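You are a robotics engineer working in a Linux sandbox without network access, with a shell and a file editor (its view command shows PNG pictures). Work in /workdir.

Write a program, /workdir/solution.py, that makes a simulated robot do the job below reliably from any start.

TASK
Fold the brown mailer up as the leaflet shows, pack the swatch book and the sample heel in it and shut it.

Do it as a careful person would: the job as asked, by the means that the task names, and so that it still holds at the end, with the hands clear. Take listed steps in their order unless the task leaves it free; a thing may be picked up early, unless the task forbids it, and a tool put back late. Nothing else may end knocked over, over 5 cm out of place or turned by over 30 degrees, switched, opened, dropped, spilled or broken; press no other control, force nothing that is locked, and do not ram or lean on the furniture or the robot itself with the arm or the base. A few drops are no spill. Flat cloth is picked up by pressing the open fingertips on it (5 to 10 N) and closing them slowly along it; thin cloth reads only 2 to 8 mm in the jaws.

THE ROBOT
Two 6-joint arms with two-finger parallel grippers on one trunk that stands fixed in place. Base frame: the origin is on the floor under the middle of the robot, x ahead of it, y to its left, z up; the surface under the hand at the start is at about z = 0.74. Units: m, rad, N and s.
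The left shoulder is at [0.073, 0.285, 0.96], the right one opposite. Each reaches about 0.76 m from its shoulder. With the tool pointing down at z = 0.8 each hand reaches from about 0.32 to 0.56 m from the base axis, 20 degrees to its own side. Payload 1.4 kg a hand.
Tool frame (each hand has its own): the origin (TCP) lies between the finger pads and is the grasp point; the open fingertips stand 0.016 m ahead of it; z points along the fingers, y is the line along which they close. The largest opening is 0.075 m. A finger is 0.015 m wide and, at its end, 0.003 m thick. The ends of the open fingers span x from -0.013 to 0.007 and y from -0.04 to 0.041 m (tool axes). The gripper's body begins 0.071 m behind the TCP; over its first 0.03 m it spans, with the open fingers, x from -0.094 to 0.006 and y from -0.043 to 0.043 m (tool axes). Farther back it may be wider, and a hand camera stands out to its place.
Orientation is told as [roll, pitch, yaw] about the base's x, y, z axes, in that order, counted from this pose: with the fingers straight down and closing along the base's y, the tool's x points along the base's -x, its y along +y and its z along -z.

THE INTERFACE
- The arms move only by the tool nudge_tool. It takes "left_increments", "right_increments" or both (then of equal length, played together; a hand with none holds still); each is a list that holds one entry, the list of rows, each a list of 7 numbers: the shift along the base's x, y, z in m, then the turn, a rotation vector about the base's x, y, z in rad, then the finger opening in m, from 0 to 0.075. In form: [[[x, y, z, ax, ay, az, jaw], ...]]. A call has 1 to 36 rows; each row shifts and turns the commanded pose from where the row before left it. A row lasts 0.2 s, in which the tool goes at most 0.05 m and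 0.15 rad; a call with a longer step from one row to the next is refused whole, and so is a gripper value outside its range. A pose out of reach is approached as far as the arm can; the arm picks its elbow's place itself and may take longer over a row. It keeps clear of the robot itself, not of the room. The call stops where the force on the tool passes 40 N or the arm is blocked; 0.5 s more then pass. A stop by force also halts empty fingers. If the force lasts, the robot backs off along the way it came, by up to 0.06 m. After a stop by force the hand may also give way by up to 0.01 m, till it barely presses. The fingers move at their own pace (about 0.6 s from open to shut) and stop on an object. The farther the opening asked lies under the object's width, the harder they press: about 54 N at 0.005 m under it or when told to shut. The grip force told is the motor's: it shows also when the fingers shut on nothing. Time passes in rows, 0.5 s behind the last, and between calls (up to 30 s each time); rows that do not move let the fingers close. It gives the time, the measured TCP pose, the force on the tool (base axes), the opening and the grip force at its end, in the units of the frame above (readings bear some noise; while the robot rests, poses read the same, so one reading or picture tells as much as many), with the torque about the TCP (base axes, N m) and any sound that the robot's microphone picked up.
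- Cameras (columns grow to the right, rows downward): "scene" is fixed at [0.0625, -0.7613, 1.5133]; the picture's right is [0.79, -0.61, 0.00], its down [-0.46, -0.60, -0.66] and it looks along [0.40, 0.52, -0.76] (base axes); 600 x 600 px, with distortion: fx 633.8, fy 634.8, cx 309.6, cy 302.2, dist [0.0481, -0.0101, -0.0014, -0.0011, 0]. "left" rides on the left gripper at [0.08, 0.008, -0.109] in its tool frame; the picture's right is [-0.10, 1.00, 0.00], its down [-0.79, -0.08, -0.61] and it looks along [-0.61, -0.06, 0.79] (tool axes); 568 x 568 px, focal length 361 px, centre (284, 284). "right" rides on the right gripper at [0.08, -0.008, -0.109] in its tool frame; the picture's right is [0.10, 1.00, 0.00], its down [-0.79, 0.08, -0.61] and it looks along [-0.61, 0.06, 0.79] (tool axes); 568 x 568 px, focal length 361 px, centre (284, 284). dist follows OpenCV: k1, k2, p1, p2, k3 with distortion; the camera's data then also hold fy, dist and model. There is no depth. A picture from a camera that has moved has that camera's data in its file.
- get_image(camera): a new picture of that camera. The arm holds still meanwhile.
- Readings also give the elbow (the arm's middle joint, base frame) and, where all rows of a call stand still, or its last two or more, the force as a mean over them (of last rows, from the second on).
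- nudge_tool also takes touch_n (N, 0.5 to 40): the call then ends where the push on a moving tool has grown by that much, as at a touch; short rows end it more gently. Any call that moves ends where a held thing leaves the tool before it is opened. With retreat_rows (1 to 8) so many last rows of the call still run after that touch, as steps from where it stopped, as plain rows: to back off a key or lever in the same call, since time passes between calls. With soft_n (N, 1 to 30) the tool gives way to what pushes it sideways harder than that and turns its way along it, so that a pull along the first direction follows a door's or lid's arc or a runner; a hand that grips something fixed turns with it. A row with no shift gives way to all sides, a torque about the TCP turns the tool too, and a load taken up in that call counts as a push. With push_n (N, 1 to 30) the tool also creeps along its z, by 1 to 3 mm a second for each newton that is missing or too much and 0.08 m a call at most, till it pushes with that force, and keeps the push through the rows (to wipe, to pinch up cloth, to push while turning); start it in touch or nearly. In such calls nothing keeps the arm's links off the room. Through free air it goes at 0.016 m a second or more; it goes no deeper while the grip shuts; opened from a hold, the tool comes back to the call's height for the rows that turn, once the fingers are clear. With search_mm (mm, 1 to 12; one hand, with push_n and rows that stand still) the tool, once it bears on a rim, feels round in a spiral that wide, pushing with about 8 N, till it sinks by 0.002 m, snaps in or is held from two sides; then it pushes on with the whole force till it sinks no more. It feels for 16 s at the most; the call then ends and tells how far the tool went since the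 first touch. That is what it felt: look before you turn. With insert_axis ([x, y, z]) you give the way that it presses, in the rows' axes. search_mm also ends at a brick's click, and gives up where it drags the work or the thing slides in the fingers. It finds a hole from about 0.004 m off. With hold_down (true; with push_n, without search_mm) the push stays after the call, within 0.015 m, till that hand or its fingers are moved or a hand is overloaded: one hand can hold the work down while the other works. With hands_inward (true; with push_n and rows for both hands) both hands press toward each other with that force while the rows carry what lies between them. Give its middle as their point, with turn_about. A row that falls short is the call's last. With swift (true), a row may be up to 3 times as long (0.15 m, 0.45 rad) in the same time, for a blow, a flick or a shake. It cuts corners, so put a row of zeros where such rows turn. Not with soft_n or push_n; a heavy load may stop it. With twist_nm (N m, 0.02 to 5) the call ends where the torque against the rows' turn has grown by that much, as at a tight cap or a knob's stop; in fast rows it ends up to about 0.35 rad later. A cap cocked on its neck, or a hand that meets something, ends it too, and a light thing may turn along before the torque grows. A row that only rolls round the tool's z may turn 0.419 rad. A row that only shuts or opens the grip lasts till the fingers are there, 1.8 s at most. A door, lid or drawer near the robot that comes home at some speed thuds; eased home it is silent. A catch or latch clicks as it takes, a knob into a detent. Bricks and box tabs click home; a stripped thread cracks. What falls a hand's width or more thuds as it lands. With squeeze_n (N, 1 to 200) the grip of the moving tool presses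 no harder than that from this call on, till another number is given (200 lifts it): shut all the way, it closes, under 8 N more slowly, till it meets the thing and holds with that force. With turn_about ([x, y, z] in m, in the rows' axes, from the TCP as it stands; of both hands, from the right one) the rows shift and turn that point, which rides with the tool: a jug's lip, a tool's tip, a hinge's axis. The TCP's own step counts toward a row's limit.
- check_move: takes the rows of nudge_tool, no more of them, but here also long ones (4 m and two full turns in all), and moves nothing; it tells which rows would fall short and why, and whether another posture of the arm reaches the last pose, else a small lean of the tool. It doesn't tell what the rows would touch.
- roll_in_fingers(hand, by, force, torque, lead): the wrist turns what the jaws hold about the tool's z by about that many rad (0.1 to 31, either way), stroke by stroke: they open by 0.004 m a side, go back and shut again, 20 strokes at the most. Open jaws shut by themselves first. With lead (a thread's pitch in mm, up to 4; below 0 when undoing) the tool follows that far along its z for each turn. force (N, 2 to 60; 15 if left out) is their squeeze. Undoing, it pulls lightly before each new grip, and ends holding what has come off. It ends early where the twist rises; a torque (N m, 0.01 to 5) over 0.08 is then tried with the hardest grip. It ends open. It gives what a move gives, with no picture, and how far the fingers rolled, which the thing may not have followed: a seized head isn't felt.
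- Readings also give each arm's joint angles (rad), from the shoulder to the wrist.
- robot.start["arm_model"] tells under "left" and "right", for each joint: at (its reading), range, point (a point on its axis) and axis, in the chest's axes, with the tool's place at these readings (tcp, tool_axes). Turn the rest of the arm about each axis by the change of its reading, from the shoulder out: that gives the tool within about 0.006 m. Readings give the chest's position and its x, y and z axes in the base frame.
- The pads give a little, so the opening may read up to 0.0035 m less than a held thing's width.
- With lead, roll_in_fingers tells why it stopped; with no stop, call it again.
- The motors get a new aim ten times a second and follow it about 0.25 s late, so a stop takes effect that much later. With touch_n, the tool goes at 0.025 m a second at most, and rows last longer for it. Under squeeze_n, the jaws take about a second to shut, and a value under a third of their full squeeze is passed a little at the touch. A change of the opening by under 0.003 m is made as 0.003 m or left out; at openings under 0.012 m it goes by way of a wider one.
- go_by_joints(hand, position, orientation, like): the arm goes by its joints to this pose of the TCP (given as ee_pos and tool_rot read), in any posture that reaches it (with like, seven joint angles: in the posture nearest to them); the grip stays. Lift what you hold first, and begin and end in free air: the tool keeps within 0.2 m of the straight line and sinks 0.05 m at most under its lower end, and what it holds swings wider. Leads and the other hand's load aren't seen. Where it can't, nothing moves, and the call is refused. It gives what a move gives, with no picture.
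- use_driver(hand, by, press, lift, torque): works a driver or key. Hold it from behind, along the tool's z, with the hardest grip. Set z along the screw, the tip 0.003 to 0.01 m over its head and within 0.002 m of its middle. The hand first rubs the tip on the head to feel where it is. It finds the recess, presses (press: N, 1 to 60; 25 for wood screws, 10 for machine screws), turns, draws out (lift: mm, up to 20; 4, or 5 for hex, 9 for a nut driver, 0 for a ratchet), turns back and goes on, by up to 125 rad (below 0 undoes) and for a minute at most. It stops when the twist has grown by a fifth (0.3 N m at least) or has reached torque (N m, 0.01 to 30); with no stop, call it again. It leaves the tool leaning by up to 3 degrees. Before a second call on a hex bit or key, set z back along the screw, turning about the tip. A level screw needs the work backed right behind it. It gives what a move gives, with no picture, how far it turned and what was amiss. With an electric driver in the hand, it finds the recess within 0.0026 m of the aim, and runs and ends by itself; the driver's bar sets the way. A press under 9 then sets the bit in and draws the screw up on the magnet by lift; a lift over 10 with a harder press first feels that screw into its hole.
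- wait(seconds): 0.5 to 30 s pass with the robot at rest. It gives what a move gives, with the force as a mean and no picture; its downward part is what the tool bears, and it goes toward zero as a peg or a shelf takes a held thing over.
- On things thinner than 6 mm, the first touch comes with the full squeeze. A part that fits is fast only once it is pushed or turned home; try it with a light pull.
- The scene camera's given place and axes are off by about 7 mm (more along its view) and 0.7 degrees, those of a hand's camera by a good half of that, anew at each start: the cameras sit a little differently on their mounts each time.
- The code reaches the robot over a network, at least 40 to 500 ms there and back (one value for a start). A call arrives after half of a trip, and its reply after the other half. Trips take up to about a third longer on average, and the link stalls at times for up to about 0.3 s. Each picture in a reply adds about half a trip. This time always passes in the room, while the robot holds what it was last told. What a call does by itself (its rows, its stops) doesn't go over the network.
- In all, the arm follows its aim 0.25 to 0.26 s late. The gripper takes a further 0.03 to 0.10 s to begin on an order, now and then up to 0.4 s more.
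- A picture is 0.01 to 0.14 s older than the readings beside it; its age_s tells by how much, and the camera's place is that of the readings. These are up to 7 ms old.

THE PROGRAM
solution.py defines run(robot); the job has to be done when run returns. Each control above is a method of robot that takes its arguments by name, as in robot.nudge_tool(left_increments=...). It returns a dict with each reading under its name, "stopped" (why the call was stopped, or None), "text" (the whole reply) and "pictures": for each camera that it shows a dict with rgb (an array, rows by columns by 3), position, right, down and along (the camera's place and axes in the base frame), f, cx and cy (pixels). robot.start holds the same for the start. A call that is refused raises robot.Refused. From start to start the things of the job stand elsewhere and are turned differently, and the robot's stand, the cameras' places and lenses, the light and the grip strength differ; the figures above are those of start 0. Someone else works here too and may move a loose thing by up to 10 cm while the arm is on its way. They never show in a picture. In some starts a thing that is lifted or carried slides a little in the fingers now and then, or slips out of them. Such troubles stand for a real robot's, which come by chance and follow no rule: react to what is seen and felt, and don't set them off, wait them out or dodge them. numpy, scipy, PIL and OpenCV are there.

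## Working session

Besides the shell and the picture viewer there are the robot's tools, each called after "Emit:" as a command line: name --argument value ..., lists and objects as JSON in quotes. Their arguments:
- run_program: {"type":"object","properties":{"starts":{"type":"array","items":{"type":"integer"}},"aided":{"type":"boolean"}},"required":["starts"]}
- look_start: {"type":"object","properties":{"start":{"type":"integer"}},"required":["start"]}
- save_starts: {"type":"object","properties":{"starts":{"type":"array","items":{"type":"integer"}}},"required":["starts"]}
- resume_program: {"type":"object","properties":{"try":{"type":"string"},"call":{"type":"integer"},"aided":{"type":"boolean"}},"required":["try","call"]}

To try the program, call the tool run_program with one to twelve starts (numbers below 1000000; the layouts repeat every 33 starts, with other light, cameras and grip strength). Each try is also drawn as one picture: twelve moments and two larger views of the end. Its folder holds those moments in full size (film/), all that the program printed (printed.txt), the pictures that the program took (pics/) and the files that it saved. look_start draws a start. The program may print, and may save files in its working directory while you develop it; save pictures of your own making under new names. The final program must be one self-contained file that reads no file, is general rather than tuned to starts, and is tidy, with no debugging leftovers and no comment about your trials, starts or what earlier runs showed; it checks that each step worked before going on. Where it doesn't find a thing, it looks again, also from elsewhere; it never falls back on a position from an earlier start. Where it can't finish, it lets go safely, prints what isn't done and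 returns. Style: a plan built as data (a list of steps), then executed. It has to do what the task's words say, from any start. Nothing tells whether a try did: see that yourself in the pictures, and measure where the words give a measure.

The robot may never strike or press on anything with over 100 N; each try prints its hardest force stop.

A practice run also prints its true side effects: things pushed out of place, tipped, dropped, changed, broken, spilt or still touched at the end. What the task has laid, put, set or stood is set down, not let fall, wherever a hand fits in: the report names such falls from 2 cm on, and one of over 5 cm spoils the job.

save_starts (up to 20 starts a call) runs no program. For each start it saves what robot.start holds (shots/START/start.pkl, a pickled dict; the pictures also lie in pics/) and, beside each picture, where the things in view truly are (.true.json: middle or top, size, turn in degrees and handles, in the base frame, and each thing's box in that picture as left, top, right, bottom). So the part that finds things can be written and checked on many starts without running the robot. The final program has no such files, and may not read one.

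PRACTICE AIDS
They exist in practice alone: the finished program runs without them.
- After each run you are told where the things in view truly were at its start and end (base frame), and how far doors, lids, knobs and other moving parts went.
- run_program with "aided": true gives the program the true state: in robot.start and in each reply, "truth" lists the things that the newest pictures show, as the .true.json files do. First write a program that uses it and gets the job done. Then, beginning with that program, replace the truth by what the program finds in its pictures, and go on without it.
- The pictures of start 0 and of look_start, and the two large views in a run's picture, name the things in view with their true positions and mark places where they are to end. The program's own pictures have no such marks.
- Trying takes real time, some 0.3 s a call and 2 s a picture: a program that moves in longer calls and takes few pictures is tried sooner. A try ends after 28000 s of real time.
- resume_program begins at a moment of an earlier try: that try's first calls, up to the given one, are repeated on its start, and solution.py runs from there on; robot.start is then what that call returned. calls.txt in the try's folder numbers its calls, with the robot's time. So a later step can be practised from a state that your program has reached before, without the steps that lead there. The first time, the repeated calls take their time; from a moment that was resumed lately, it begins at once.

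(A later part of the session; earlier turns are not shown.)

Emit:
resume_program --try "112_start151" --call 303 --aided true

```text
start 151: the program ran to its end; ended at 796 s after 57 calls; force stops 0; side effects: mailer front is still touched; mailer left inner is still touched; picture: runs/119_start151/film.png
truly, at the start (base frame, m): brown mailer middle [0.401, -0.176, 0.741], turned -75.0 degrees; swatch book middle [0.409, 0.17, 0.748], turned 119.0 degrees; brown mailer inside top [0.404, -0.175, 0.743], turned -75.0 degrees; sample heel middle [0.443, -0.542, 0.748], turned 12.0 degrees; brown mailer left front ear middle [0.276, -0.076, 0.741], turned to -0.0 degrees (shut 90.0, open 0.0); brown mailer left inner wall middle [0.348, 0.021, 0.741], turned to 0.0 degrees (shut 90.0, open 0.0); brown mailer left wall top middle [0.357, -0.012, 0.741], turned to 0.0 degrees (shut 90.0, open 0.0); brown mailer left outer wall middle [0.366, -0.045, 0.741], turned to 0.0 degrees (shut 90.0, open 0.0); brown mailer left back ear middle [0.458, -0.027, 0.741], turned to 0.0 degrees (shut 90.0, open 0.0); brown mailer front wall middle [0.309, -0.2, 0.741], turned to 0.0 degrees (shut 90.0, open 0.0); brown mailer back wall middle [0.493, -0.151, 0.741], turned to -0.0 degrees (shut 90.0, open 0.0); brown mailer left lid wing middle [0.555, -0.015, 0.741], turned to 0.0 degrees (shut 90.0, open 0.0); brown mailer right front ear middle [0.343, -0.324, 0.741], turned to -0.0 degrees (shut 90.0, open 0.0); brown mailer right inner wall middle [0.454, -0.373, 0.741], turned to 0.0 degrees (shut 90.0, open 0.0); brown mailer lid middle [0.584, -0.127, 0.741], turned to 0.0 degrees (shut 90.0, open 0.0); brown mailer right wall top middle [0.445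, -0.34, 0.741], turned to 0.0 degrees (shut 90.0, open 0.0)
truly, at the end (base frame, m): brown mailer middle [0.467, 0.007, 0.741], turned -89.0 degrees; swatch book middle [0.418, 0.359, 0.748], turned -160.0 degrees; brown mailer inside top [0.471, 0.007, 0.743], turned -89.0 degrees; brown mailer left wall top middle [0.465, 0.108, 0.808], turned to 18.2 degrees (shut 90.0, open 0.0); brown mailer left front ear middle [0.428, 0.105, 0.773], turned to 92.8 degrees (shut 90.0, open 0.0); brown mailer left outer wall middle [0.465, 0.11, 0.773], turned to 90.5 degrees (shut 90.0, open 0.0); brown mailer right front ear middle [0.432, -0.093, 0.773], turned to 90.7 degrees (shut 90.0, open 0.0); brown mailer left inner wall middle [0.465, 0.081, 0.827], turned to 39.7 degrees (shut 90.0, open 0.0); brown mailer front wall middle [0.401, 0.006, 0.773], turned to 87.8 degrees (shut 90.0, open 0.0); brown mailer left back ear middle [0.504, 0.107, 0.775], turned to 91.1 degrees (shut 90.0, open 0.0); brown mailer right outer wall middle [0.469, -0.128, 0.741], turned to 0.0 degrees (shut 90.0, open 0.0); brown mailer right back ear middle [0.507, -0.093, 0.775], turned to 88.1 degrees (shut 90.0, open 0.0); brown mailer left lid wing middle [0.543, 0.124, 0.867], turned to 0.1 degrees (shut 90.0, open 0.0); brown mailer right wall top middle [0.47, -0.163, 0.742], turned to 0.1 degrees (shut 90.0, open 0.0); brown mailer back wall middle [0.534, 0.008, 0.773], turned to 83.8 degrees (shut 90.0, open 0.0); brown mailer right inner wall middle [0.47, -0.197, 0.742], turned to -0.0 degrees (shut 90.0, open 0.0)
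truly, parts that move: brown mailer left front ear turns from 90 (shut) to 0 (open) degrees: -0 at the start, -0 to 94.8 on the way, 92.8 at the end; brown mailer left inner wall turns from 90 (shut) to 0 (open) degrees: 0 at the start, 0 to 44.8 on the way, 39.7 at the end; brown mailer left wall top turns from 90 (shut) to 0 (open) degrees: 0 at the start, 0 to 18.7 on the way, 18.2 at the end; brown mailer left outer wall turns from 90 (shut) to 0 (open) degrees: 0 at the start, 0 to 90.6 on the way, 90.5 at the end; brown mailer left back ear turns from 90 (shut) to 0 (open) degrees: 0 at the start, 0 to 92.1 on the way, 91.1 at the end; brown mailer front wall turns from 90 (shut) to 0 (open) degrees: 0 at the start, 0 to 87.9 on the way, 87.8 at the end; brown mailer back wall turns from 90 (shut) to 0 (open) degrees: -0 at the start, -0 to 84.2 on the way, 83.8 at the end; brown mailer left lid wing turns from 90 (shut) to 0 (open) degrees: 0 at the start, 0 to 0.1 on the way, 0.1 at the end
END #364 back=84 flap=3 front=88 lbe=91 lfe=93 li=40 lo=90 lt=18 rbe=88 rfe=91 rw=25
```

```bash
cd /workdir; grep PROBE runs/119*/log.txt
```

```text
PROBE 12 65 5.2/30.4@-14,99,85 6N 7.5/33.5@-16,97,82 8N 9.9/37.9@-16,96,79 10N 14.0/44.8@-16,94,77
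PROBE 12 40 5.0/29.8@-14,99,85 6N 7.8/33.1@-16,95,84 8N 11.8/39.8@-16,93,81 10N 14.8/44.7@-17,91,79
PROBE 4 40 4.6/28.5@-14,103,80 6N 7.6/30.0@-15,100,79 8N 9.1/32.6@-15,99,78 10N 12.0/36.5@-15,98,77 12N 13.6/38.7@-16,97,77 14N 18.7/41.3@-16,95,75
PROBE 4 55 9.9/28.7@-14,102,79 6N 10.0/28.7@-16,101,78 8N 11.5/29.3@-16,100,77 10N 15.2/34.5@-17,98,76 12N 17.2/37.3@-17,97,75
PROBE 8 65 9.2/28.1@-15,100,82 6N 11.4/30.5@-17,100,78 8N 13.0/32.5@-17,99,77 10N 16.5/38.2@-17,97,76
PROBE 8 40 9.4/28.5@-15,102,81 6N 12.6/31.2@-16,98,80 8N 13.5/32.7@-17,97,79 10N 17.8/38.5@-17,95,77
PROBE 8 50 9.7/28.5@-15,100,82 6N 11.1/29.5@-16,98,80 8N 14.9/35.0@-17,96,78 10N 18.2/39.7@-17,95,76
```

```bash
cd /workdir; ls; diff -r src src_112; wc -l src/*.py
```

```text
build.sh
dev
go.sh
last.sh
lg.sh
pics
rl.sh
runs
shots
sm.sh
solution.py
src
src_093
src_098
src_099
src_100
src_101
src_103
src_106
src_108
src_110
src_112
start0
use.sh
diff -r src/p1.py src_112/p1.py
121d120
<         self.adrift = True
206,219d204
< 
<     def anchor(self, arm):
<         """Gives an arm in free air its command outright: rows are relative, and a stop leaves them off."""
<         tip, tool = arm.command
<         position = (tip - arm.TIP_AHEAD * tool[:, 2] + TABLE_HEIGHT * Z) / 1000
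<         orientation = Rotation.from_matrix(tool * (-1, 1, -1)).as_euler("xyz")
<         if arm.adrift or np.linalg.norm(tip - arm.reading[0]) > 6:
<             with suppress(self.robot.Refused):
<                 reply = self.robot.go_by_joints(hand=arm.name, position=position.tolist(), orientation=orientation.tolist(),
<                                                 like=np.insert(arm.aim.joints, 2, 0).tolist())
<                 self.listen(reply)
<                 arm.adrift = bool(reply["stopped"])
<         if np.linalg.norm(tip - arm.reading[0]) > 8:
<             arm.slacken()
diff -r src/p3.py src_112/p3.py
104,108d103
<         # Of the two close creases at a side wall's top only the sum can be seen.
<         for top, inner in (("left_top", "left_inner"), ("right_top", "right_inner")):
<             both = self.angles[top] + self.angles[inner]
<             self.angles[top] = np.interp(both, (50, 180), (0, 90))
<             self.angles[inner] = both - self.angles[top]
diff -r src/p4.py src_112/p4.py
78d77
<         job.body.anchor(hand.arm)
79a79,80
>         if np.linalg.norm(hand.arm.command[0] - hand.arm.reading[0]) > 8:
>             hand.arm.slacken()
diff -r src/p6.py src_112/p6.py
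150,154c150,153
< # The angles of the two creases at the wall's top, the finger's spot on the inner wall, the forces
< # on the outer and inner walls, and the drag along the inner one. Pushing close to the creases and
< # dragging away from them makes the outer crease give first.
< ROLL_SWEEP = ((0, 26, 9, 0, 2, 0), (12, 40, 11, 0, 7, 1), (20, 50, 12, 0, 10, 3), (40, 55, 13, 0, 11, 5),
<               (65, 55, 14, 1, 10, 0), (75, 55, 20, 2, 6, 0))
---
> # The angles of the two creases at the wall's top, the finger's spot on the inner wall, and the
> # forces on the outer and inner walls. Pushing close to the creases makes the outer one give first.
> ROLL_SWEEP = ((0, 26, 12, 0, 2), (12, 40, 12, 0, 7), (20, 50, 12, 0, 10), (40, 55, 13, 0, 11), (65, 55, 14, 1, 10),
>               (75, 55, 20, 2, 6))
168,169c167,168
<     def rolling(top, inner, along, outer_force, inner_force, drag, outer=90, gap=0.5):
<         first, first_way = on_panel("left_outer", (-15, 151, -gap - drag), left_outer=outer)
---
>     def rolling(top, inner, along, outer_force, inner_force, outer=90, gap=0.5):
>         first, first_way = on_panel("left_outer", (-15, 151, -gap), left_outer=outer)
173,175c172,173
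<         push = inner_force * second_way + drag * np.cross(second_way, X)
<         key = hand.span([(first, outer_force * first_way), (second, push)], pointing, -X)
<         return {hand.arm: [key], job.holder.arm: [job.hold.key(job.holder, brace=-0.5 * push[1])]}
---
>         key = hand.span([(first, outer_force * first_way), (second, inner_force * second_way)], pointing, -X)
>         return {hand.arm: [key], job.holder.arm: [job.hold.key(job.holder, brace=-0.5 * inner_force * second_way[1])]}
182c180
<         [key] = rolling(55, 55, 13, 0, 0, 0, min(job.angles[hand.arm.name + "_outer"], 90), 14)[hand.arm]
---
>         [key] = rolling(55, 55, 13, 0, 0, min(job.angles[hand.arm.name + "_outer"], 90), 14)[hand.arm]
192c190
<             for row in np.add(ROLL_SWEEP[:3], (0, 0, further, 0, 0, 0)):
---
>             for row in np.add(ROLL_SWEEP[:3], (0, 0, further, 0, 0)):
196,197d193
<         else:
<             raise Trouble("the inner wall doesn't bend over")
  295 src/p1.py
  313 src/p2.py
  116 src/p3.py
  160 src/p4.py
  221 src/p5.py
  353 src/p6.py
  158 src/p7.py
 1616 total
```

```bash
cd /workdir; cat src/p6.py
```

```text
# ------------------------------------------------------------------------------------- folding
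# A crease springs back to about 0.57 of the angle it was bent to, so all are bent well past it.

def pry_up(job, hand, u, hinge, length, rise):
    """Pushes on a flat side panel's edge and lifts it by rise, so that it stays a little raised."""
    def edge(angle, push=0, lift=0, out=0, height=0):
        slope = max(angle / 2, angle - 22)
        tip = (u, hinge + length * cos(angle) + 3 + out, length * sin(angle) + height)
        return hand.key(tip, attitude(95), (0, -push * cos(slope), lift - push * sin(slope)))

    def braced(*braces):
        return [job.hold.key(job.holder, brace=brace) for brace in braces]

    hand.swing(edge(0, out=20, height=80), edge(0, out=20, height=25))
    hand.move(edge(0, out=20), edge(0, 0, -2.5, out=20), step=8)
    job.body.move({hand.arm: [edge(0, 0, -2.5), edge(0, 12, -2.5)], job.holder.arm: braced(0, 5)}, step=5)
    for angle, push in ((20, 12), (30, 11), (38, 10), (45, 10), (52, 10), (58, 10)):
        hand.move(edge(angle, push, 1), step=3, hold=0)
        if hand.tip()[2] > rise or hand.tip()[1] < hinge + 15:
            break
    job.body.wait(1.5)
    job.body.move({hand.arm: [edge(35, out=2), edge(20, out=24), edge(20, out=24, height=50)],
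                   job.holder.arm: braced(0)}, hold=0)


def under_lid(hand, angle, force=0, w=80):
    return hand.push(on_panel("back", (204, w, -5), back=angle), attitude(18, 22, -6), force)


def on_wing(hand, slant, jaw=0, force=0, offset=ZERO, **angles):
    """The key that holds the lid's wing; a front angle tilts all else up from the front wall."""
    frames = panel_frames(ZERO, angles)
    (tilt, pivot), (turn, shift) = frames["front"], frames["left_wing"]
    tip = turn @ (198, 128, CARD / 2) + shift - pivot
    directions = np.array([(sin(slant), -cos(slant), 0), -X]) @ turn.T
    return hand.key(tip @ tilt + offset, directions @ tilt, force * frames["lid"][0][:, 2] @ tilt, jaw)


def break_crease(job, hand, wall, most, rest, force):
    """Takes the raised wing as a handle and swings the card up about a wall's crease."""
    def at(angle, jaw=0, force=0, offset=ZERO, **angles):
        slant, wing = blend(angle, ((0, -20, 38), (80, -39, 25)))
        return on_wing(hand, slant, jaw, force, offset, **{wall: angle, "left_wing": wing, **angles})

    wing = max(job.angles[hand.arm.name + "_wing"], 20)
    start = job.angles["back"] if wall == "back" and job.angles["back"] > 5 else 0
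    outside = np.array([0, 40 * cos(wing - 20), 3 + 40 * sin(wing - 20)])
    high, low, *way_in = [at(start, 45, 0, offset, left_wing=max(wing, 38))
                          for offset in (outside + 85 * Z, outside + 22 * Z, outside, 3 * Z)]
    hand.swing(high, low)
    hand.move(*way_in, step=8)
    hand.move(at(start, 15), at(start), hold=3, squeeze_n=200)
    check_pinched(hand, "lid wing")
    hand.move(*[at(angle, 0, force, lid=6) for angle in np.linspace(start + 10, most, 8)], step=16, hold=8)
    hand.move(*map(at, np.linspace(most - 10, rest, 4)), step=25)
    hand.move(at(rest, 30), hold=2)
    hand.leave(at(rest, 30))
    change_hold(job, None)


def fold_front(job, hand):
    def at(u, z, forward=0, up=0, w=48):
        return hand.key((u, w, z), attitude(48, -8, 70), (forward, 0, up))

    hand.swing(at(-135, 90, w=130), at(-142, 35, w=70))
    hand.move(at(-143, 8))
    hand.move(at(-129, 6, 2, 0.5), at(-119, 22, 4, 1), at(-102, 37, 5, 1), at(-69, 44, 6), at(-46, 40, 5, -3),
              at(-35, 32, 4.7, -5.2), hold=8)
    hand.move(at(-46, 40, 1), at(-65, 44), at(-95, 44), at(-105, 100, w=100), step=20, hold=0)


# The back wall's angle, the finger's spot on it or the lid, the finger's attitude and its force.
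BACK_SWEEP = ((45, 208, 76, (18, 16, -6), 2), (65, 204, 72, (18, 8, -6), 2), (85, 199, 70, (18, 5, -6), 2),
              (100, 192, 70, (20, 8, -8), 2.3), (114, 184, 72, (22, 12, -5), 2.5), (128, 164, 70, (30, 12, 12), 3),
              (136, 136, 62, (42, 0, 45), 5), (140, 111, 52, (52, -12, 80), 8), (146, 110, 52, (52, -12, 80), 12))


def fold_back(job, hand):
    def keys(rows, share):
        return [hand.push(on_panel("back", (u, w, -3.5), back=angle), attitude(*way), share * force)
                for angle, u, w, way, force in rows]

    below = max(job.angles["back"] - 12, 15)
    hand.swing(under_lid(hand, below + 25, w=230), under_lid(hand, below, w=190))
    hand.move(under_lid(hand, below), *keys(BACK_SWEEP, 1), step=14)
    for _ in range(3):
        lever = np.hypot(*(hand.tip() - PANELS["back"].hinge)[::2])
        hand.move(*keys(BACK_SWEEP[-1:], np.clip(64 / lever, 1, 1.5)), hold=24)
    hand.move(*keys(BACK_SWEEP[-2:2:-1], 0.3), under_lid(hand, 80), under_lid(hand, 78, w=200), step=15, hold=0)


# The ear's angle and the finger's attitude there.
EAR_ATTITUDES = {"front": ((0, 52, 0, 85), (60, 50, 12, 80), (110, 45, 18, 45), (150, 42, 14, 10)),
                 "back": ((-30, 45, 6, 14), (0, 44, 16, 12), (60, 37, 35, 0), (150, 37, 44, 0))}


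def fold_ear(job, hand, wall):
    def behind(angle, force=0, gap=3.5):
        ear = f"left_{wall}_ear"
        spot = (81 if wall == "back" else -81, 137, -gap)
        contact = on_panel(ear, spot, **{wall: 85, ear: angle})
        return hand.push(contact, attitude(*blend(angle, EAR_ATTITUDES[wall])), force)

    if wall == "front":
        hand.enter(behind(0, gap=43), 90)
        hand.move(hand.arm.backed(behind(0, gap=43), 8), behind(0, gap=20), step=15)
    else:
        way_round = [hand.key(tip, attitude(45, 12, 14)) for tip in ((120, 215, 110), (138, 160, 60), (132, 130, 20))]
        hand.swing(way_round[0])
        hand.move(*way_round[1:], behind(-30, gap=13), behind(-30, 2.5), behind(-15, 2.5), step=15)
    hand.move(*[behind(angle, 2.3) for angle in (0, 15, 30, 45, 60, 81, 102, 123, 146)])
    job.body.wait(6)
    hand.leave(behind(125), behind(100), behind(80, gap=10), distance=90)


def on_flap(hand, flap=0, jaw=0, lid=0, back=90):
    tip, _ = on_panel("flap", (273, 64, CARD / 2), back=back, lid=lid, flap=flap)
    return hand.key(tip, attitude(22, 0, 90, max(back - 90 + lid + flap, 0)), jaw=jaw)


def pinch_flap(job, hand):
    angles = {name: job.angles[name] for name in ("back", "lid", "flap")}
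    hand.enter(on_flap(hand, jaw=60, **angles))
    hand.move(on_flap(hand, jaw=60, **angles), step=20)
    hand.move(on_flap(hand, jaw=15, **angles), on_flap(hand, **angles), hold=3)
    check_pinched(hand, "tuck flap")


def right_back_wall(job, hand):
    """Sets the back wall upright, with the lid as a handle."""
    pinch_flap(job, hand)
    hand.move(on_flap(hand, back=92, lid=5), hold=4)
    hand.move(on_flap(hand, back=88), hold=3)
    hand.move(on_flap(hand, back=88, jaw=40), hold=2)
    hand.leave(on_flap(hand, back=88, jaw=40))


def bend_wing_back(job, hand):
    """Gets the lid's wing out of the side wall's way."""
    def before(angle, force=0, gap=4, w=126):
        contact = on_panel("left_wing", (184, w, CARD + gap), back=90 - force, lid=-2 * force, left_wing=angle)
        return hand.push(contact, attitude(35, 42), -force)

    start = job.angles[hand.arm.name + "_wing"]
    hand.enter(before(start, gap=20))
    hand.move(before(start, gap=20), before(min(start, 0), 2), before(-25, 3), before(-55, 3.5), hold=10)
    hand.leave(before(-25), before(0, gap=15))


# The angles of the two creases at the wall's top, the finger's spot on the inner wall, the forces
# on the outer and inner walls, and the drag along the inner one. Pushing close to the creases and
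# dragging away from them makes the outer crease give first.
ROLL_SWEEP = ((0, 26, 9, 0, 2, 0), (12, 40, 11, 0, 7, 1), (20, 50, 12, 0, 10, 3), (40, 55, 13, 0, 11, 5),
              (65, 55, 14, 1, 10, 0), (75, 55, 20, 2, 6, 0))


def roll_side_wall(job, hand):
    """Raises the outer wall, rolls the inner one over the ears and presses its tabs home."""
    def on_inner(outer, top, inner, along, gap):
        return on_panel("left_inner", (-15, 173 + along, -gap), left_outer=outer, left_top=top, left_inner=inner)

    def raising(angle, force=2.5):
        jaw, slope, roll = blend(angle, ((0, 0, 35, 10), (20, 0, 32, 0), (90, 40, 28, 0)))
        tip, way = on_inner(angle, 0, 26, 40, 3.5)
        directions = attitude(slope, 33, roll)
        return hand.key(tip + np.cross(*directions) * jaw / 2, directions, jaw=jaw, loads=[(tip, force * way)])

    def rolling(top, inner, along, outer_force, inner_force, drag, outer=90, gap=0.5):
        first, first_way = on_panel("left_outer", (-15, 151, -gap - drag), left_outer=outer)
        second, second_way = on_inner(outer, top, inner, along, gap)
        first[1] = max(first[1], second[1] + 0.5 * (second[2] - first[2]))
        pointing = cos(35) * unit(np.cross(X, second - first)) + sin(35) * X
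        push = inner_force * second_way + drag * np.cross(second_way, X)
        key = hand.span([(first, outer_force * first_way), (second, push)], pointing, -X)
        return {hand.arm: [key], job.holder.arm: [job.hold.key(job.holder, brace=-0.5 * push[1])]}

    def astride(u, z, jaw, force=0, pull=0, lean=46):
        tip, directions = np.array([u, min(106 - jaw / 2, 100), z]), attitude(90 - lean, 90, 90)
        return hand.key(tip, directions, jaw=jaw, loads=[(tip - 80 * directions[0], -force * Z), (tip, pull * Y)])

    if job.angles[hand.arm.name + "_top"] + job.angles[hand.arm.name + "_inner"] > 65:
        [key] = rolling(55, 55, 13, 0, 0, 0, min(job.angles[hand.arm.name + "_outer"], 90), 14)[hand.arm]
        hand.enter(key)
        hand.move(key)
    else:
        high, low, *way_in = [hand.key(tip, attitude(36, 33, 10))
                              for tip in ((-35, 270, 90), (-35, 258, 25), (-32, 247, 5), (-15, 217, 5))]
        hand.swing(high, low)
        hand.move(*way_in, raising(0, 1))
        hand.move(*map(raising, range(15, 91, 15)))
        for further in (0, 7, 14):
            for row in np.add(ROLL_SWEEP[:3], (0, 0, further, 0, 0, 0)):
                job.body.move(rolling(*row), step=10, hold=2)
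            if hand.tip()[1] < 103:
                break
        else:
            raise Trouble("the inner wall doesn't bend over")
    for row in ROLL_SWEEP[3:]:
        job.body.move(rolling(*row), step=10, hold=2)
    job.body.heard = ""
    hand.move(astride(-5, 42, 36, 2, lean=35), astride(32, 30, 44, 1), astride(36, 12, 44, 2), step=6)
    hand.move(*[astride(36, 12, jaw, 1) for jaw in (38, 32, 26, 20, 14)], hold=0)
    # The palm presses the wall down, while an outward pull keeps the tabs over their slots.
    # The jolt of their going home can stop the arm.
    for forces in ((20, 5), (23, 8), (26, 3), (28, 10)):
        with suppress(Trouble):
            hand.move(astride(36, 12, 14), astride(36, 12, 0), hold=6)
            hand.move(astride(36, 12, 0, *forces), step=8, hold=4)
            hand.move(astride(36, 12, 12.5, *forces), hold=6)
        if "click" in job.body.heard:
            job.home.add(hand.arm.name + "_inner")
            break
    hand.move(astride(28, 14, 14), astride(28, 24, 30), astride(-30, 95, 30), step=15, hold=0)
    hand.swing(hand.key((-60, 230, 150), attitude(70, 30), jaw=30))
    if "click" not in job.body.heard:
        raise Trouble("the side wall's tabs haven't clicked home")


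# ------------------------------------------------------------------------- packing and shutting

def pack(job, thing, v):
    if not best_grasp(job, thing, [30], spare=30):
        set_aside(job, thing)
    hand, _ = pick_up(job, thing, [30])
    name, side = hand.arm.name, hand.arm.side

    def over(v):
        return job.hand(name, (*placed((0, v, 0), job.pose)[:2], job.pose[2]))

    hand.move(grasp(over(side * 240), 15, u=-45), step=25)
    job.look()
    hand.move(grasp(over(side * 190), 85, u=-45), grasp(over(v), 85, u=-20), grasp(over(v), 75), step=25)
    check_held(hand, thing)
    hand.move(grasp(over(v), 28), step=15, hold=0)
    hand.move(grasp(over(v), 2), step=8, hold=2)
    jaw = open_a_little(hand, grasp(over(v), 2)).jaw
    hand.move(grasp(over(v), 33, jaw, u=-8), grasp(over(v), 105, jaw, u=-30), step=20)
    find(job, thing, [mailer_view(job, hand.arm)], over(v).pose)
    watch(job, name)


def packed(job, thing, v):
    u, v, _ = placed(thing.outline(-10), job.places[thing] - job.pose * (1, 1, 0)).dot(heading(job.pose[2])).T
    return np.all(np.abs(u) < 62) and np.all(np.abs(v) < 96)


def fold_flap(job, hand):
    """Pinches the tuck flap at the top of the upright lid and twists it over."""
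    pinch_flap(job, hand)
    hand.move(*[on_flap(hand, angle) for angle in np.linspace(job.angles["flap"], 90, 7)],
              on_flap(hand, 102, lid=-10), step=30, hold=20)
    hand.move(on_flap(hand, 80), on_flap(hand, 58), step=30)
    hand.move(on_flap(hand, 58, 30), hold=2)
    hand.leave(on_flap(hand, 58, 30), distance=90)


def crease_wing(job, hand):
    """Twists the wing forward, since a push on it would rather bend the lid."""
    def pinch(angle, jaw=0, lid=0):
        return on_wing(hand, -35, jaw, back=90, lid=lid, left_wing=angle)

    start, lid = np.clip(job.angles[hand.arm.name + "_wing"], 5, 40), job.angles["back"] + job.angles["lid"] - 90
    hand.enter(pinch(start, 50, lid))
    hand.move(pinch(start, 50, lid), step=20)
    hand.move(pinch(start, 15, lid), pinch(start, 0, lid), hold=3)
    check_pinched(hand, "lid wing")
    hand.move(*map(pinch, np.linspace(start + 15, 100, 7)), step=30, hold=8)
    hand.move(pinch(80), pinch(60), step=30)
    hand.move(pinch(60, 30), hold=2)
    hand.leave(pinch(60, 30))


def fold_wing(job, hand):
    def behind(angle, force=0, gap=3.5):
        bend = force * cos(angle)
        contact = on_panel("left_wing", (183, 132, -gap), back=90 + 0.3 * bend, lid=2 * bend, left_wing=angle)
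        return hand.push(contact, attitude(30, 16 + angle / 40), force)

    if job.angles[hand.arm.name + "_wing"] < 45:
        crease_wing(job, hand)
    hand.enter(behind(30, gap=20))
    hand.move(behind(30, gap=20), behind(45, gap=8), step=20, hold=0)
    hand.follow(*[behind(angle, 2.5) for angle in (60, 80, 100, 125, 149)])
    job.body.wait(6)
    hand.leave(behind(125), behind(100), behind(80, gap=10), distance=90)
    watch(job, hand.arm.name)
    return [job.view_from(hand.arm, 130, (job.pose[0] - 30, 50, 390), hand.place((64, 65, 100)))]


def draw_near(job, grip):
    change_hold(job, grip)
    change_hold(job, None)
    job.look()


def is_near(job, grip):
    return apart(job.pose, (grip.x, job.pose[1], 0)) < 25


class Backstop(namedtuple("Backstop", "arm")):
    """A finger on the table behind the back wall."""

    WAY = ((70, 190, 100), (88, 128, 65), (88, 25, 25), (77, 25, 8), (77, 25, 2))

    def take(self, job):
        hand = approach(job, self.arm, lambda hand: hand.key(self.WAY[0], attitude(33, 20)), 60)
        keys = [hand.key(tip, attitude(33)) for tip in self.WAY]
        hand.move(*keys[:3], step=25, hold=0)
        hand.move(*keys[3:], hand.key(self.WAY[-1], attitude(33), -8 * Z), step=10)
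        return hand

    def release(self, hand):
        hand.leave(*[hand.key(tip, attitude(33)) for tip in reversed(self.WAY)])


# The lid's and the flap's angles, the fingers' forces on them, the finger's spot on the flap and
# how far the lid bends away from the other finger.
TUCK_SWEEP = ((0, 57, 0, 1.5, 46, 10), (8, 63, 0, 2, 46, 10), (14, 75, 0, 2.8, 45, 8), (18, 90, 0, 3.5, 44, 6),
              (24, 103, 1, 4.2, 42, 3), (32, 112, 2, 4.6, 41, 2.5), (42, 115, 2.2, 4.6, 40, 2.5),
              (52, 115, 2.2, 4.6, 39, 2.5), (61, 114, 2.2, 4.8, 36, 2.5), (69, 112, 2.2, 5, 32, 2.5))


def tuck_lid(job, hand):
    """With one finger on the lid and one on the flap, swings the lid down and steers the flap inside."""
    def astride(lid, flap, lid_force, flap_force, along, lid_gap, flap_gap=2):
        angles, pointing = dict(back=90, lid=lid, flap=flap), attitude(28, min(0.15 * lid, 9))[0]
        first, first_way = on_panel("lid", (np.interp(flap, (60, 110), (233, 224)), 45, -lid_gap), **angles)
        second, second_way = on_panel("flap", (251.5 + along, 45, -flap_gap), **angles)
        skew = Y * ((second - first) @ pointing) / pointing[1] / 2
        loads = [(first + skew, lid_force * first_way), (second - skew, flap_force * second_way)]
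        return hand.span(loads, pointing, first_way + second_way)

    lid, flap = np.clip(job.angles["lid"], 0, 45), np.clip(job.angles["flap"] - 5, 55, 80)
    hand.enter(astride(lid, flap, 0, 0, 44, 10, 9), 90)
    hand.move(astride(lid, flap, 0, 0, 44, 10, 9), step=15)
    hand.follow(*[astride(*np.maximum(row, (lid - 8, flap, 0, 0, 0, 0))) for row in TUCK_SWEEP])
    hand.move(astride(73, 103, 3, 0, 24, 2.5, 9), astride(76, 100, 3, 0, 20, 2.5, 20), step=8, hold=0)
    hand.follow(*[astride(lid, 176 - lid, 3, 0, 96 - lid, 2.5, 20) for lid in (77, 79, 81)])
    job.body.wait(2)
    hand.leave(astride(70, 90, 0, 0, 5, 20, 25), astride(55, 90, 0, 0, 5, 20, 25), distance=90)


def press_lid(job, hand):
    def on_lid(angle, force=0, gap=0.5):
        return hand.push(on_panel("lid", (227, 0, -gap), back=90, lid=angle), attitude(73), force)

    start = min(job.angles["lid"], 75)
    hand.swing(on_lid(start, gap=70), on_lid(start, gap=30))
    hand.move(on_lid(start, gap=5), on_lid(77, 3), on_lid(84, 4), on_lid(90, 5), on_lid(90, 9), step=8)
    job.body.wait(5)
    if hand.tip()[2] < 72:
        job.home.add("lid")
    hand.move(on_lid(90), on_lid(85, gap=80), hold=0)
```

```bash
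cd /workdir; cat build.sh go.sh rl.sh; cat src_112/p[1-7].py > /tmp/s112.py; cp /tmp/s112.py solution.py; cat src/p1.py
```

```text
#!/bin/bash
# concatenates src/p*.py into dev/sol.py
cd /workdir; python3 - <<'EOT'
import glob
open('dev/sol.py', 'w').write('\n\n\n'.join(open(f).read().strip('\n') for f in sorted(glob.glob('src/p*.py'))) + '\n')
EOT
#!/bin/bash
# go.sh LAST [TRY FIRST [PATCH]]: stub solution.py that runs the real program with logging
cd /workdir; ./build.sh
cat > solution.py <<EOT
import sys; sys.path.insert(0, '/workdir/dev')
import devrun; devrun.OPT.update(last=int('$1'), resume='$2', first=int('0$3'), patch='$4', prep='$5')
run = devrun.run
EOT
[ -n "$2" ] && cd dev && python3 -c "
import pickle, glob, sol
f = glob.glob('/workdir/runs/$2*/state.pkl')[0]; print(f.split('/')[-2], 'call', pickle.load(open(f, 'rb'))[sum(sol.PLAN, [])[int('$3')].name][0])"
true
#!/bin/bash
# rl.sh RUN STEP: compact log of a roll step
./lg.sh $1 $2 ${3:-$2} | sed -E 's/(\]) [lr]\[[^]]*\]/\1/; s/ r-?[0-9]+,-?[0-9]+,-?[0-9]+\]/]/; s/^ #[0-9]+ //' | grep -v "^take\|^let_go.*\] *$" | cut -c1-110
"""Folds the brown mailer, packs the swatch book and the sample heel in it and shuts it.

Lengths are in mm and forces in N. Places are in the robot's base frame, but with z = 0 on the
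table top. Joint angles are in rad, all other angles in degrees. The plan is at the end.
"""
import re
from collections import Counter, namedtuple
from contextlib import suppress
from copy import copy
from itertools import product

import cv2
import numpy as np
from scipy.optimize import least_squares
from scipy.spatial import cKDTree
from scipy.spatial.transform import Rotation

# ------------------------------------------------------------------------------------ geometry

X, Y, Z = np.eye(3)
ZERO = np.zeros(3)
TABLE_HEIGHT = 740.0


def sin(angle):
    return np.sin(np.radians(angle))


def cos(angle):
    return np.cos(np.radians(angle))


def wrapped(angle, period=360):
    return (angle + period / 2) % period - period / 2


def unit(vector):
    return np.asarray(vector, float) / np.linalg.norm(vector)


def rotation(vector):
    return cv2.Rodrigues(np.array(vector, float))[0]


def rotation_vector(matrix):
    return Rotation.from_matrix(matrix).as_rotvec()


def heading(yaw):
    return rotation(np.radians(yaw) * Z)


def from_robot(position):
    return 1000 * np.asarray(position, float) - TABLE_HEIGHT * Z


def tool_axes(pointing, camera_side):
    z = unit(pointing)
    y = unit(np.cross(z, camera_side))
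    return np.column_stack([np.cross(y, z), y, z])


def placed(points, pose):
    """Points of a thing that lies on the table at pose = (x, y, yaw)."""
    return np.asarray(points) @ heading(pose[2]).T + (pose[0], pose[1], 0)


def grid(*values):
    return np.stack(np.meshgrid(*values, indexing="ij"), -1).astype(float)


def blend(value, table):
    """Interpolates the rows of a table by its first column."""
    first, *others = np.transpose(table)
    return [np.interp(value, first, column) for column in others]


# ---------------------------------------------------------------------------------------- arms

class Trouble(Exception):
    """A step can't go on as planned."""


# A posture, the extra joint travel that makes the soft arm push there, and the finger opening.
Key = namedtuple("Key", "joints push jaw")


class Arm:
    """One arm: its kinematics, its calibration, its last reading and its last command."""

    AXES = (Z, Y, Y, Y, X, Z)
    LINKS = ((20, 0, 0), (0, 0, 264), (-60, 0, 245), (0, 0, 74), (0, 0, 0), (44, 0, 182.3))
    RANGE = np.array([(-2.5, -1.53, 0.04, -1.53, -1.53, -2.05), (2.5, 2.05, 3.05, 1.53, 1.53, 2.05)])
    STIFFNESS = 1000 * np.array([80, 75, 80, 11, 11, 10])
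    TIP_AHEAD = 16.0

    def __init__(self, name, start):
        self.name = name
        self.side = 1 if name == "left" else -1
        self.base = from_robot((0.06, 0.3 * self.side, 0.96))
        self.set_errors(np.zeros(15))
        self.read(start)
        self.aim = Key(None, 0, min(self.gap, 75.0))
        self.slacken()
        self.watching = False
        eye, axes = camera_pose(start["pictures"][name])
        tip, tool = self.reading
        self.mount = tool.T @ (eye - tip), tool.T @ axes

    def set_errors(self, errors):
        self.joint_error, self.base_error, self.mount_shift, self.mount_turn = np.split(errors, (6, 9, 12))

    def read(self, reply):
        tool = Rotation.from_euler("xyz", reply[self.name + "_tool_rot"]).as_matrix() * (-1, 1, -1)
        self.reading = from_robot(reply[self.name + "_ee_pos"]) + self.TIP_AHEAD * tool[:, 2], tool
        self.gap = 1000 * reply[self.name + "_finger_gap"]

    def slacken(self):
        """Takes the place where the arm is as its command."""
        self.command, self.aim = self.reading, Key(self.inverse(*self.reading), 0, self.aim.jaw)
        self.adrift = True

    def aim_at(self, key):
        """Takes a key as the command; gives the TCP's shift, its turn and the jaw's way."""
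        (old_tip, old_tool), old_jaw = self.command, self.aim.jaw
        self.command = tip, tool = self.chain(np.clip(key.joints + key.push, *self.RANGE))[:2]
        self.aim, self.watching = key._replace(jaw=np.clip(key.jaw, 0, 75)), False
        shift = tip - old_tip - self.TIP_AHEAD * (tool - old_tool)[:, 2]
        return shift, rotation_vector(tool @ old_tool.T), (old_jaw, self.aim.jaw)

    def chain(self, joints):
        """The fingertip, the tool's axes and each joint's point and axis, without calibration."""
        point, tool, hinges = self.base, np.eye(3), []
        for axis, link, angle in zip(self.AXES, self.LINKS, joints):
            hinges.append((point, tool @ axis))
            tool = tool @ rotation(angle * axis)
            point = point + tool @ link
        return point, tool, hinges

    def inverse(self, tip, tool):
        wrist = tip - tool @ self.LINKS[5] - self.base
        swing = np.arctan2(wrist[1], wrist[0])
        pitch, lean, roll = Rotation.from_matrix(rotation(-swing * Z) @ tool).as_euler("YXZ")
        pitch %= 2 * np.pi
        out = np.hypot(*wrist[:2]) - self.LINKS[0][0] - self.LINKS[3][2] * np.sin(pitch)
        up = wrist[2] - self.LINKS[3][2] * np.cos(pitch)
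        upper, fore = np.linalg.norm(self.LINKS[1:3], axis=1)
        bend = np.arccos(np.clip((out**2 + up**2 - upper**2 - fore**2) / (2 * upper * fore), -1, 0.995))
        shoulder = np.arctan2(out, up) - np.arctan2(fore * np.sin(bend), upper + fore * np.cos(bend))
        elbow = bend - np.arctan2(self.LINKS[2][0], self.LINKS[2][2])
        return np.array([swing, shoulder, elbow, pitch - shoulder - elbow, lean, roll])

    def true_pose(self, reading):
        tip, tool, _ = self.chain(self.inverse(*reading) + self.joint_error)
        return tip + self.base_error, tool

    def true_camera(self, eye, axes):
        offset, turn = self.mount
        tool = axes @ turn.T
        tip, tool = self.true_pose((eye - tool @ offset, tool))
        return tip + tool @ (offset + self.mount_shift), tool @ rotation(self.mount_turn) @ turn

    def key(self, tip, tool, jaw=0.0, loads=()):
        """The key that truly puts the fingertip there while it exerts the (point, force) loads."""
        joints = self.inverse(tip - self.base_error, tool)
        torques = [sum(np.cross(at - self.base_error - point, force) @ axis for at, force in loads)
                   for point, axis in self.chain(joints)[2]]
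        return Key(joints - self.joint_error, np.array(torques) / self.STIFFNESS, jaw)

    def backed(self, key, distance):
        """The unloaded key so far behind another, along the fingers."""
        tip, tool, _ = self.chain(key.joints)
        return Key(self.inverse(tip - distance * tool[:, 2], tool), 0, key.jaw)

    def astray(self):
        """How far the fingertip is from its key, or from where the key's push would take it on."""
        way = np.linspace(self.chain(self.aim.joints)[0], self.command[0], 10)
        return np.linalg.norm(way - self.reading[0], axis=1).min()

    def leeway(self, key):
        """How far the joints stay from the ends of their ranges, and the elbow from being stretched."""
        return min(*(key.joints - self.RANGE[0]), *(self.RANGE[1] - key.joints), key.joints[2] - 0.35)

    def view_key(self, eye, target, camera_side):
        """The key from which the hand's camera looks at a target."""
        offset, turn = self.mount
        tool = tool_axes(np.subtract(target, eye), camera_side) @ tool_axes(turn[:, 2], X).T
        return self.key(eye - tool @ offset, tool, 75)


class Body:
    """Moves the two arms through lists of keys."""

    def __init__(self, robot):
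        self.robot = robot
        self.arms = {name: Arm(name, robot.start) for name in ("left", "right")}
        self.heard = ""

    def listen(self, reply):
        for arm in self.arms.values():
            arm.read(reply)
        self.heard += str(reply.get("heard") or "")

    def wait(self, seconds):
        self.listen(self.robot.wait(seconds=seconds))

    def anchor(self, arm):
        """Gives an arm in free air its command outright: rows are relative, and a stop leaves them off."""
        tip, tool = arm.command
        position = (tip - arm.TIP_AHEAD * tool[:, 2] + TABLE_HEIGHT * Z) / 1000
        orientation = Rotation.from_matrix(tool * (-1, 1, -1)).as_euler("xyz")
        if arm.adrift or np.linalg.norm(tip - arm.reading[0]) > 6:
            with suppress(self.robot.Refused):
                reply = self.robot.go_by_joints(hand=arm.name, position=position.tolist(), orientation=orientation.tolist(),
                                                like=np.insert(arm.aim.joints, 2, 0).tolist())
                self.listen(reply)
                arm.adrift = bool(reply["stopped"])
        if np.linalg.norm(tip - arm.reading[0]) > 8:
            arm.slacken()

    def move(self, paths, step=12, hold=1, **options):
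        """Goes in straight lines, by at most step mm a row, then stands still for hold rows.

        The robot stops, and both arms go slack, when card slides from between two fingers or
        jolts a hand that only holds. The move is then taken up again where it was.
        """
        holding = {arm: [arm.aim] for arm in self.arms.values() if np.any(arm.aim.push) and arm not in paths}
        harmless = ["left the tool"] + [f"({arm.name} hand): the force" for arm in holding]
        for count in range(6):
            rows, stages = self.rows(paths, step, hold)
            stop, row = self.send(rows, options)
            if not stop:
                if max(arm.astray() for arm in paths) < 32:
                    return
                raise Trouble("something holds a hand back")
            for arm in self.arms.values() if "now the measured" in stop else paths:
                arm.slacken()
            if not any(words in stop for words in harmless):
                break
            if count > 1 and stages[row] == stages[-1] and not holding:
                return
            paths = {arm: keys[stages[row]:] or keys[-1:] for arm, keys in {**holding, **paths}.items()}
        raise Trouble(stop)

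    @staticmethod
    def rows(paths, step, hold):
        """The rows for each arm, and the index of the key that each row leads to."""
        rows, stages = {arm: [] for arm in paths}, []
        for stage in range(max(map(len, paths.values()))):
            legs = [arm.aim_at(keys[min(stage, len(keys) - 1)]) for arm, keys in paths.items()]
            count = 1 + int(max(max(np.linalg.norm(shift) / step, np.linalg.norm(turn) / 0.14)
                                for shift, turn, _ in legs))
            stages += [stage] * count
            for arm, (shift, turn, jaws) in zip(paths, legs):
                rows[arm] += [np.r_[shift / count / 1000, turn / count, jaw / 1000].tolist()
                              for jaw in np.linspace(*jaws, count + 1)[1:]]
        for arm in paths:
            rows[arm] += [[0.0] * 6 + rows[arm][-1][6:]] * hold
        return rows, stages + stages[-1:] * hold

    def allows(self, arm, key):
        """Whether an arm would get to a key while it keeps clear of the robot."""
        shift, turn, _ = copy(arm).aim_at(key)
        row = np.r_[shift / 1000, turn, key.jaw / 1000].tolist()
        return arm.leeway(key) > 0.1 and "every row" in self.robot.check_move(**{arm.name + "_increments": [[row]]})["text"]

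    def send(self, rows, options):
        """Gives why the robot stopped short, if it did, and in which row."""
        for first in range(0, max(map(len, rows.values())), 36):
            increments = {arm.name + "_increments": [rows[arm][first:first + 36]] for arm in rows}
            try:
                reply = self.robot.nudge_tool(**increments, **options)
            except self.robot.Refused as refusal:
                return str(refusal), first
            self.listen(reply)
            if reply["stopped"]:
                row = re.search(r"row (\d+)", reply["stopped"])
                return reply["stopped"], first + int(row[1]) - 1 if row else first
            if "short by" in reply["text"]:
                return "the arm can't get there", first
        return None, None

    def swing(self, paths, hold=0):
        """Goes through free air, turning the joints evenly from key to key."""
        fine = {}
        for arm, keys in paths.items():
            joints, jaw, fine[arm] = arm.inverse(*arm.command), arm.aim.jaw, []
            for key in keys:
                count = 1 + int(np.abs(key.joints - joints).max() / 0.12)
                fine[arm] += [Key(joints + (key.joints - joints) * part, 0, jaw + (key.jaw - jaw) * part)
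                              for part in np.linspace(0, 1, count + 1)[1:]]
                joints, jaw = key.joints, key.jaw
        self.move(fine, step=45, hold=hold)
```

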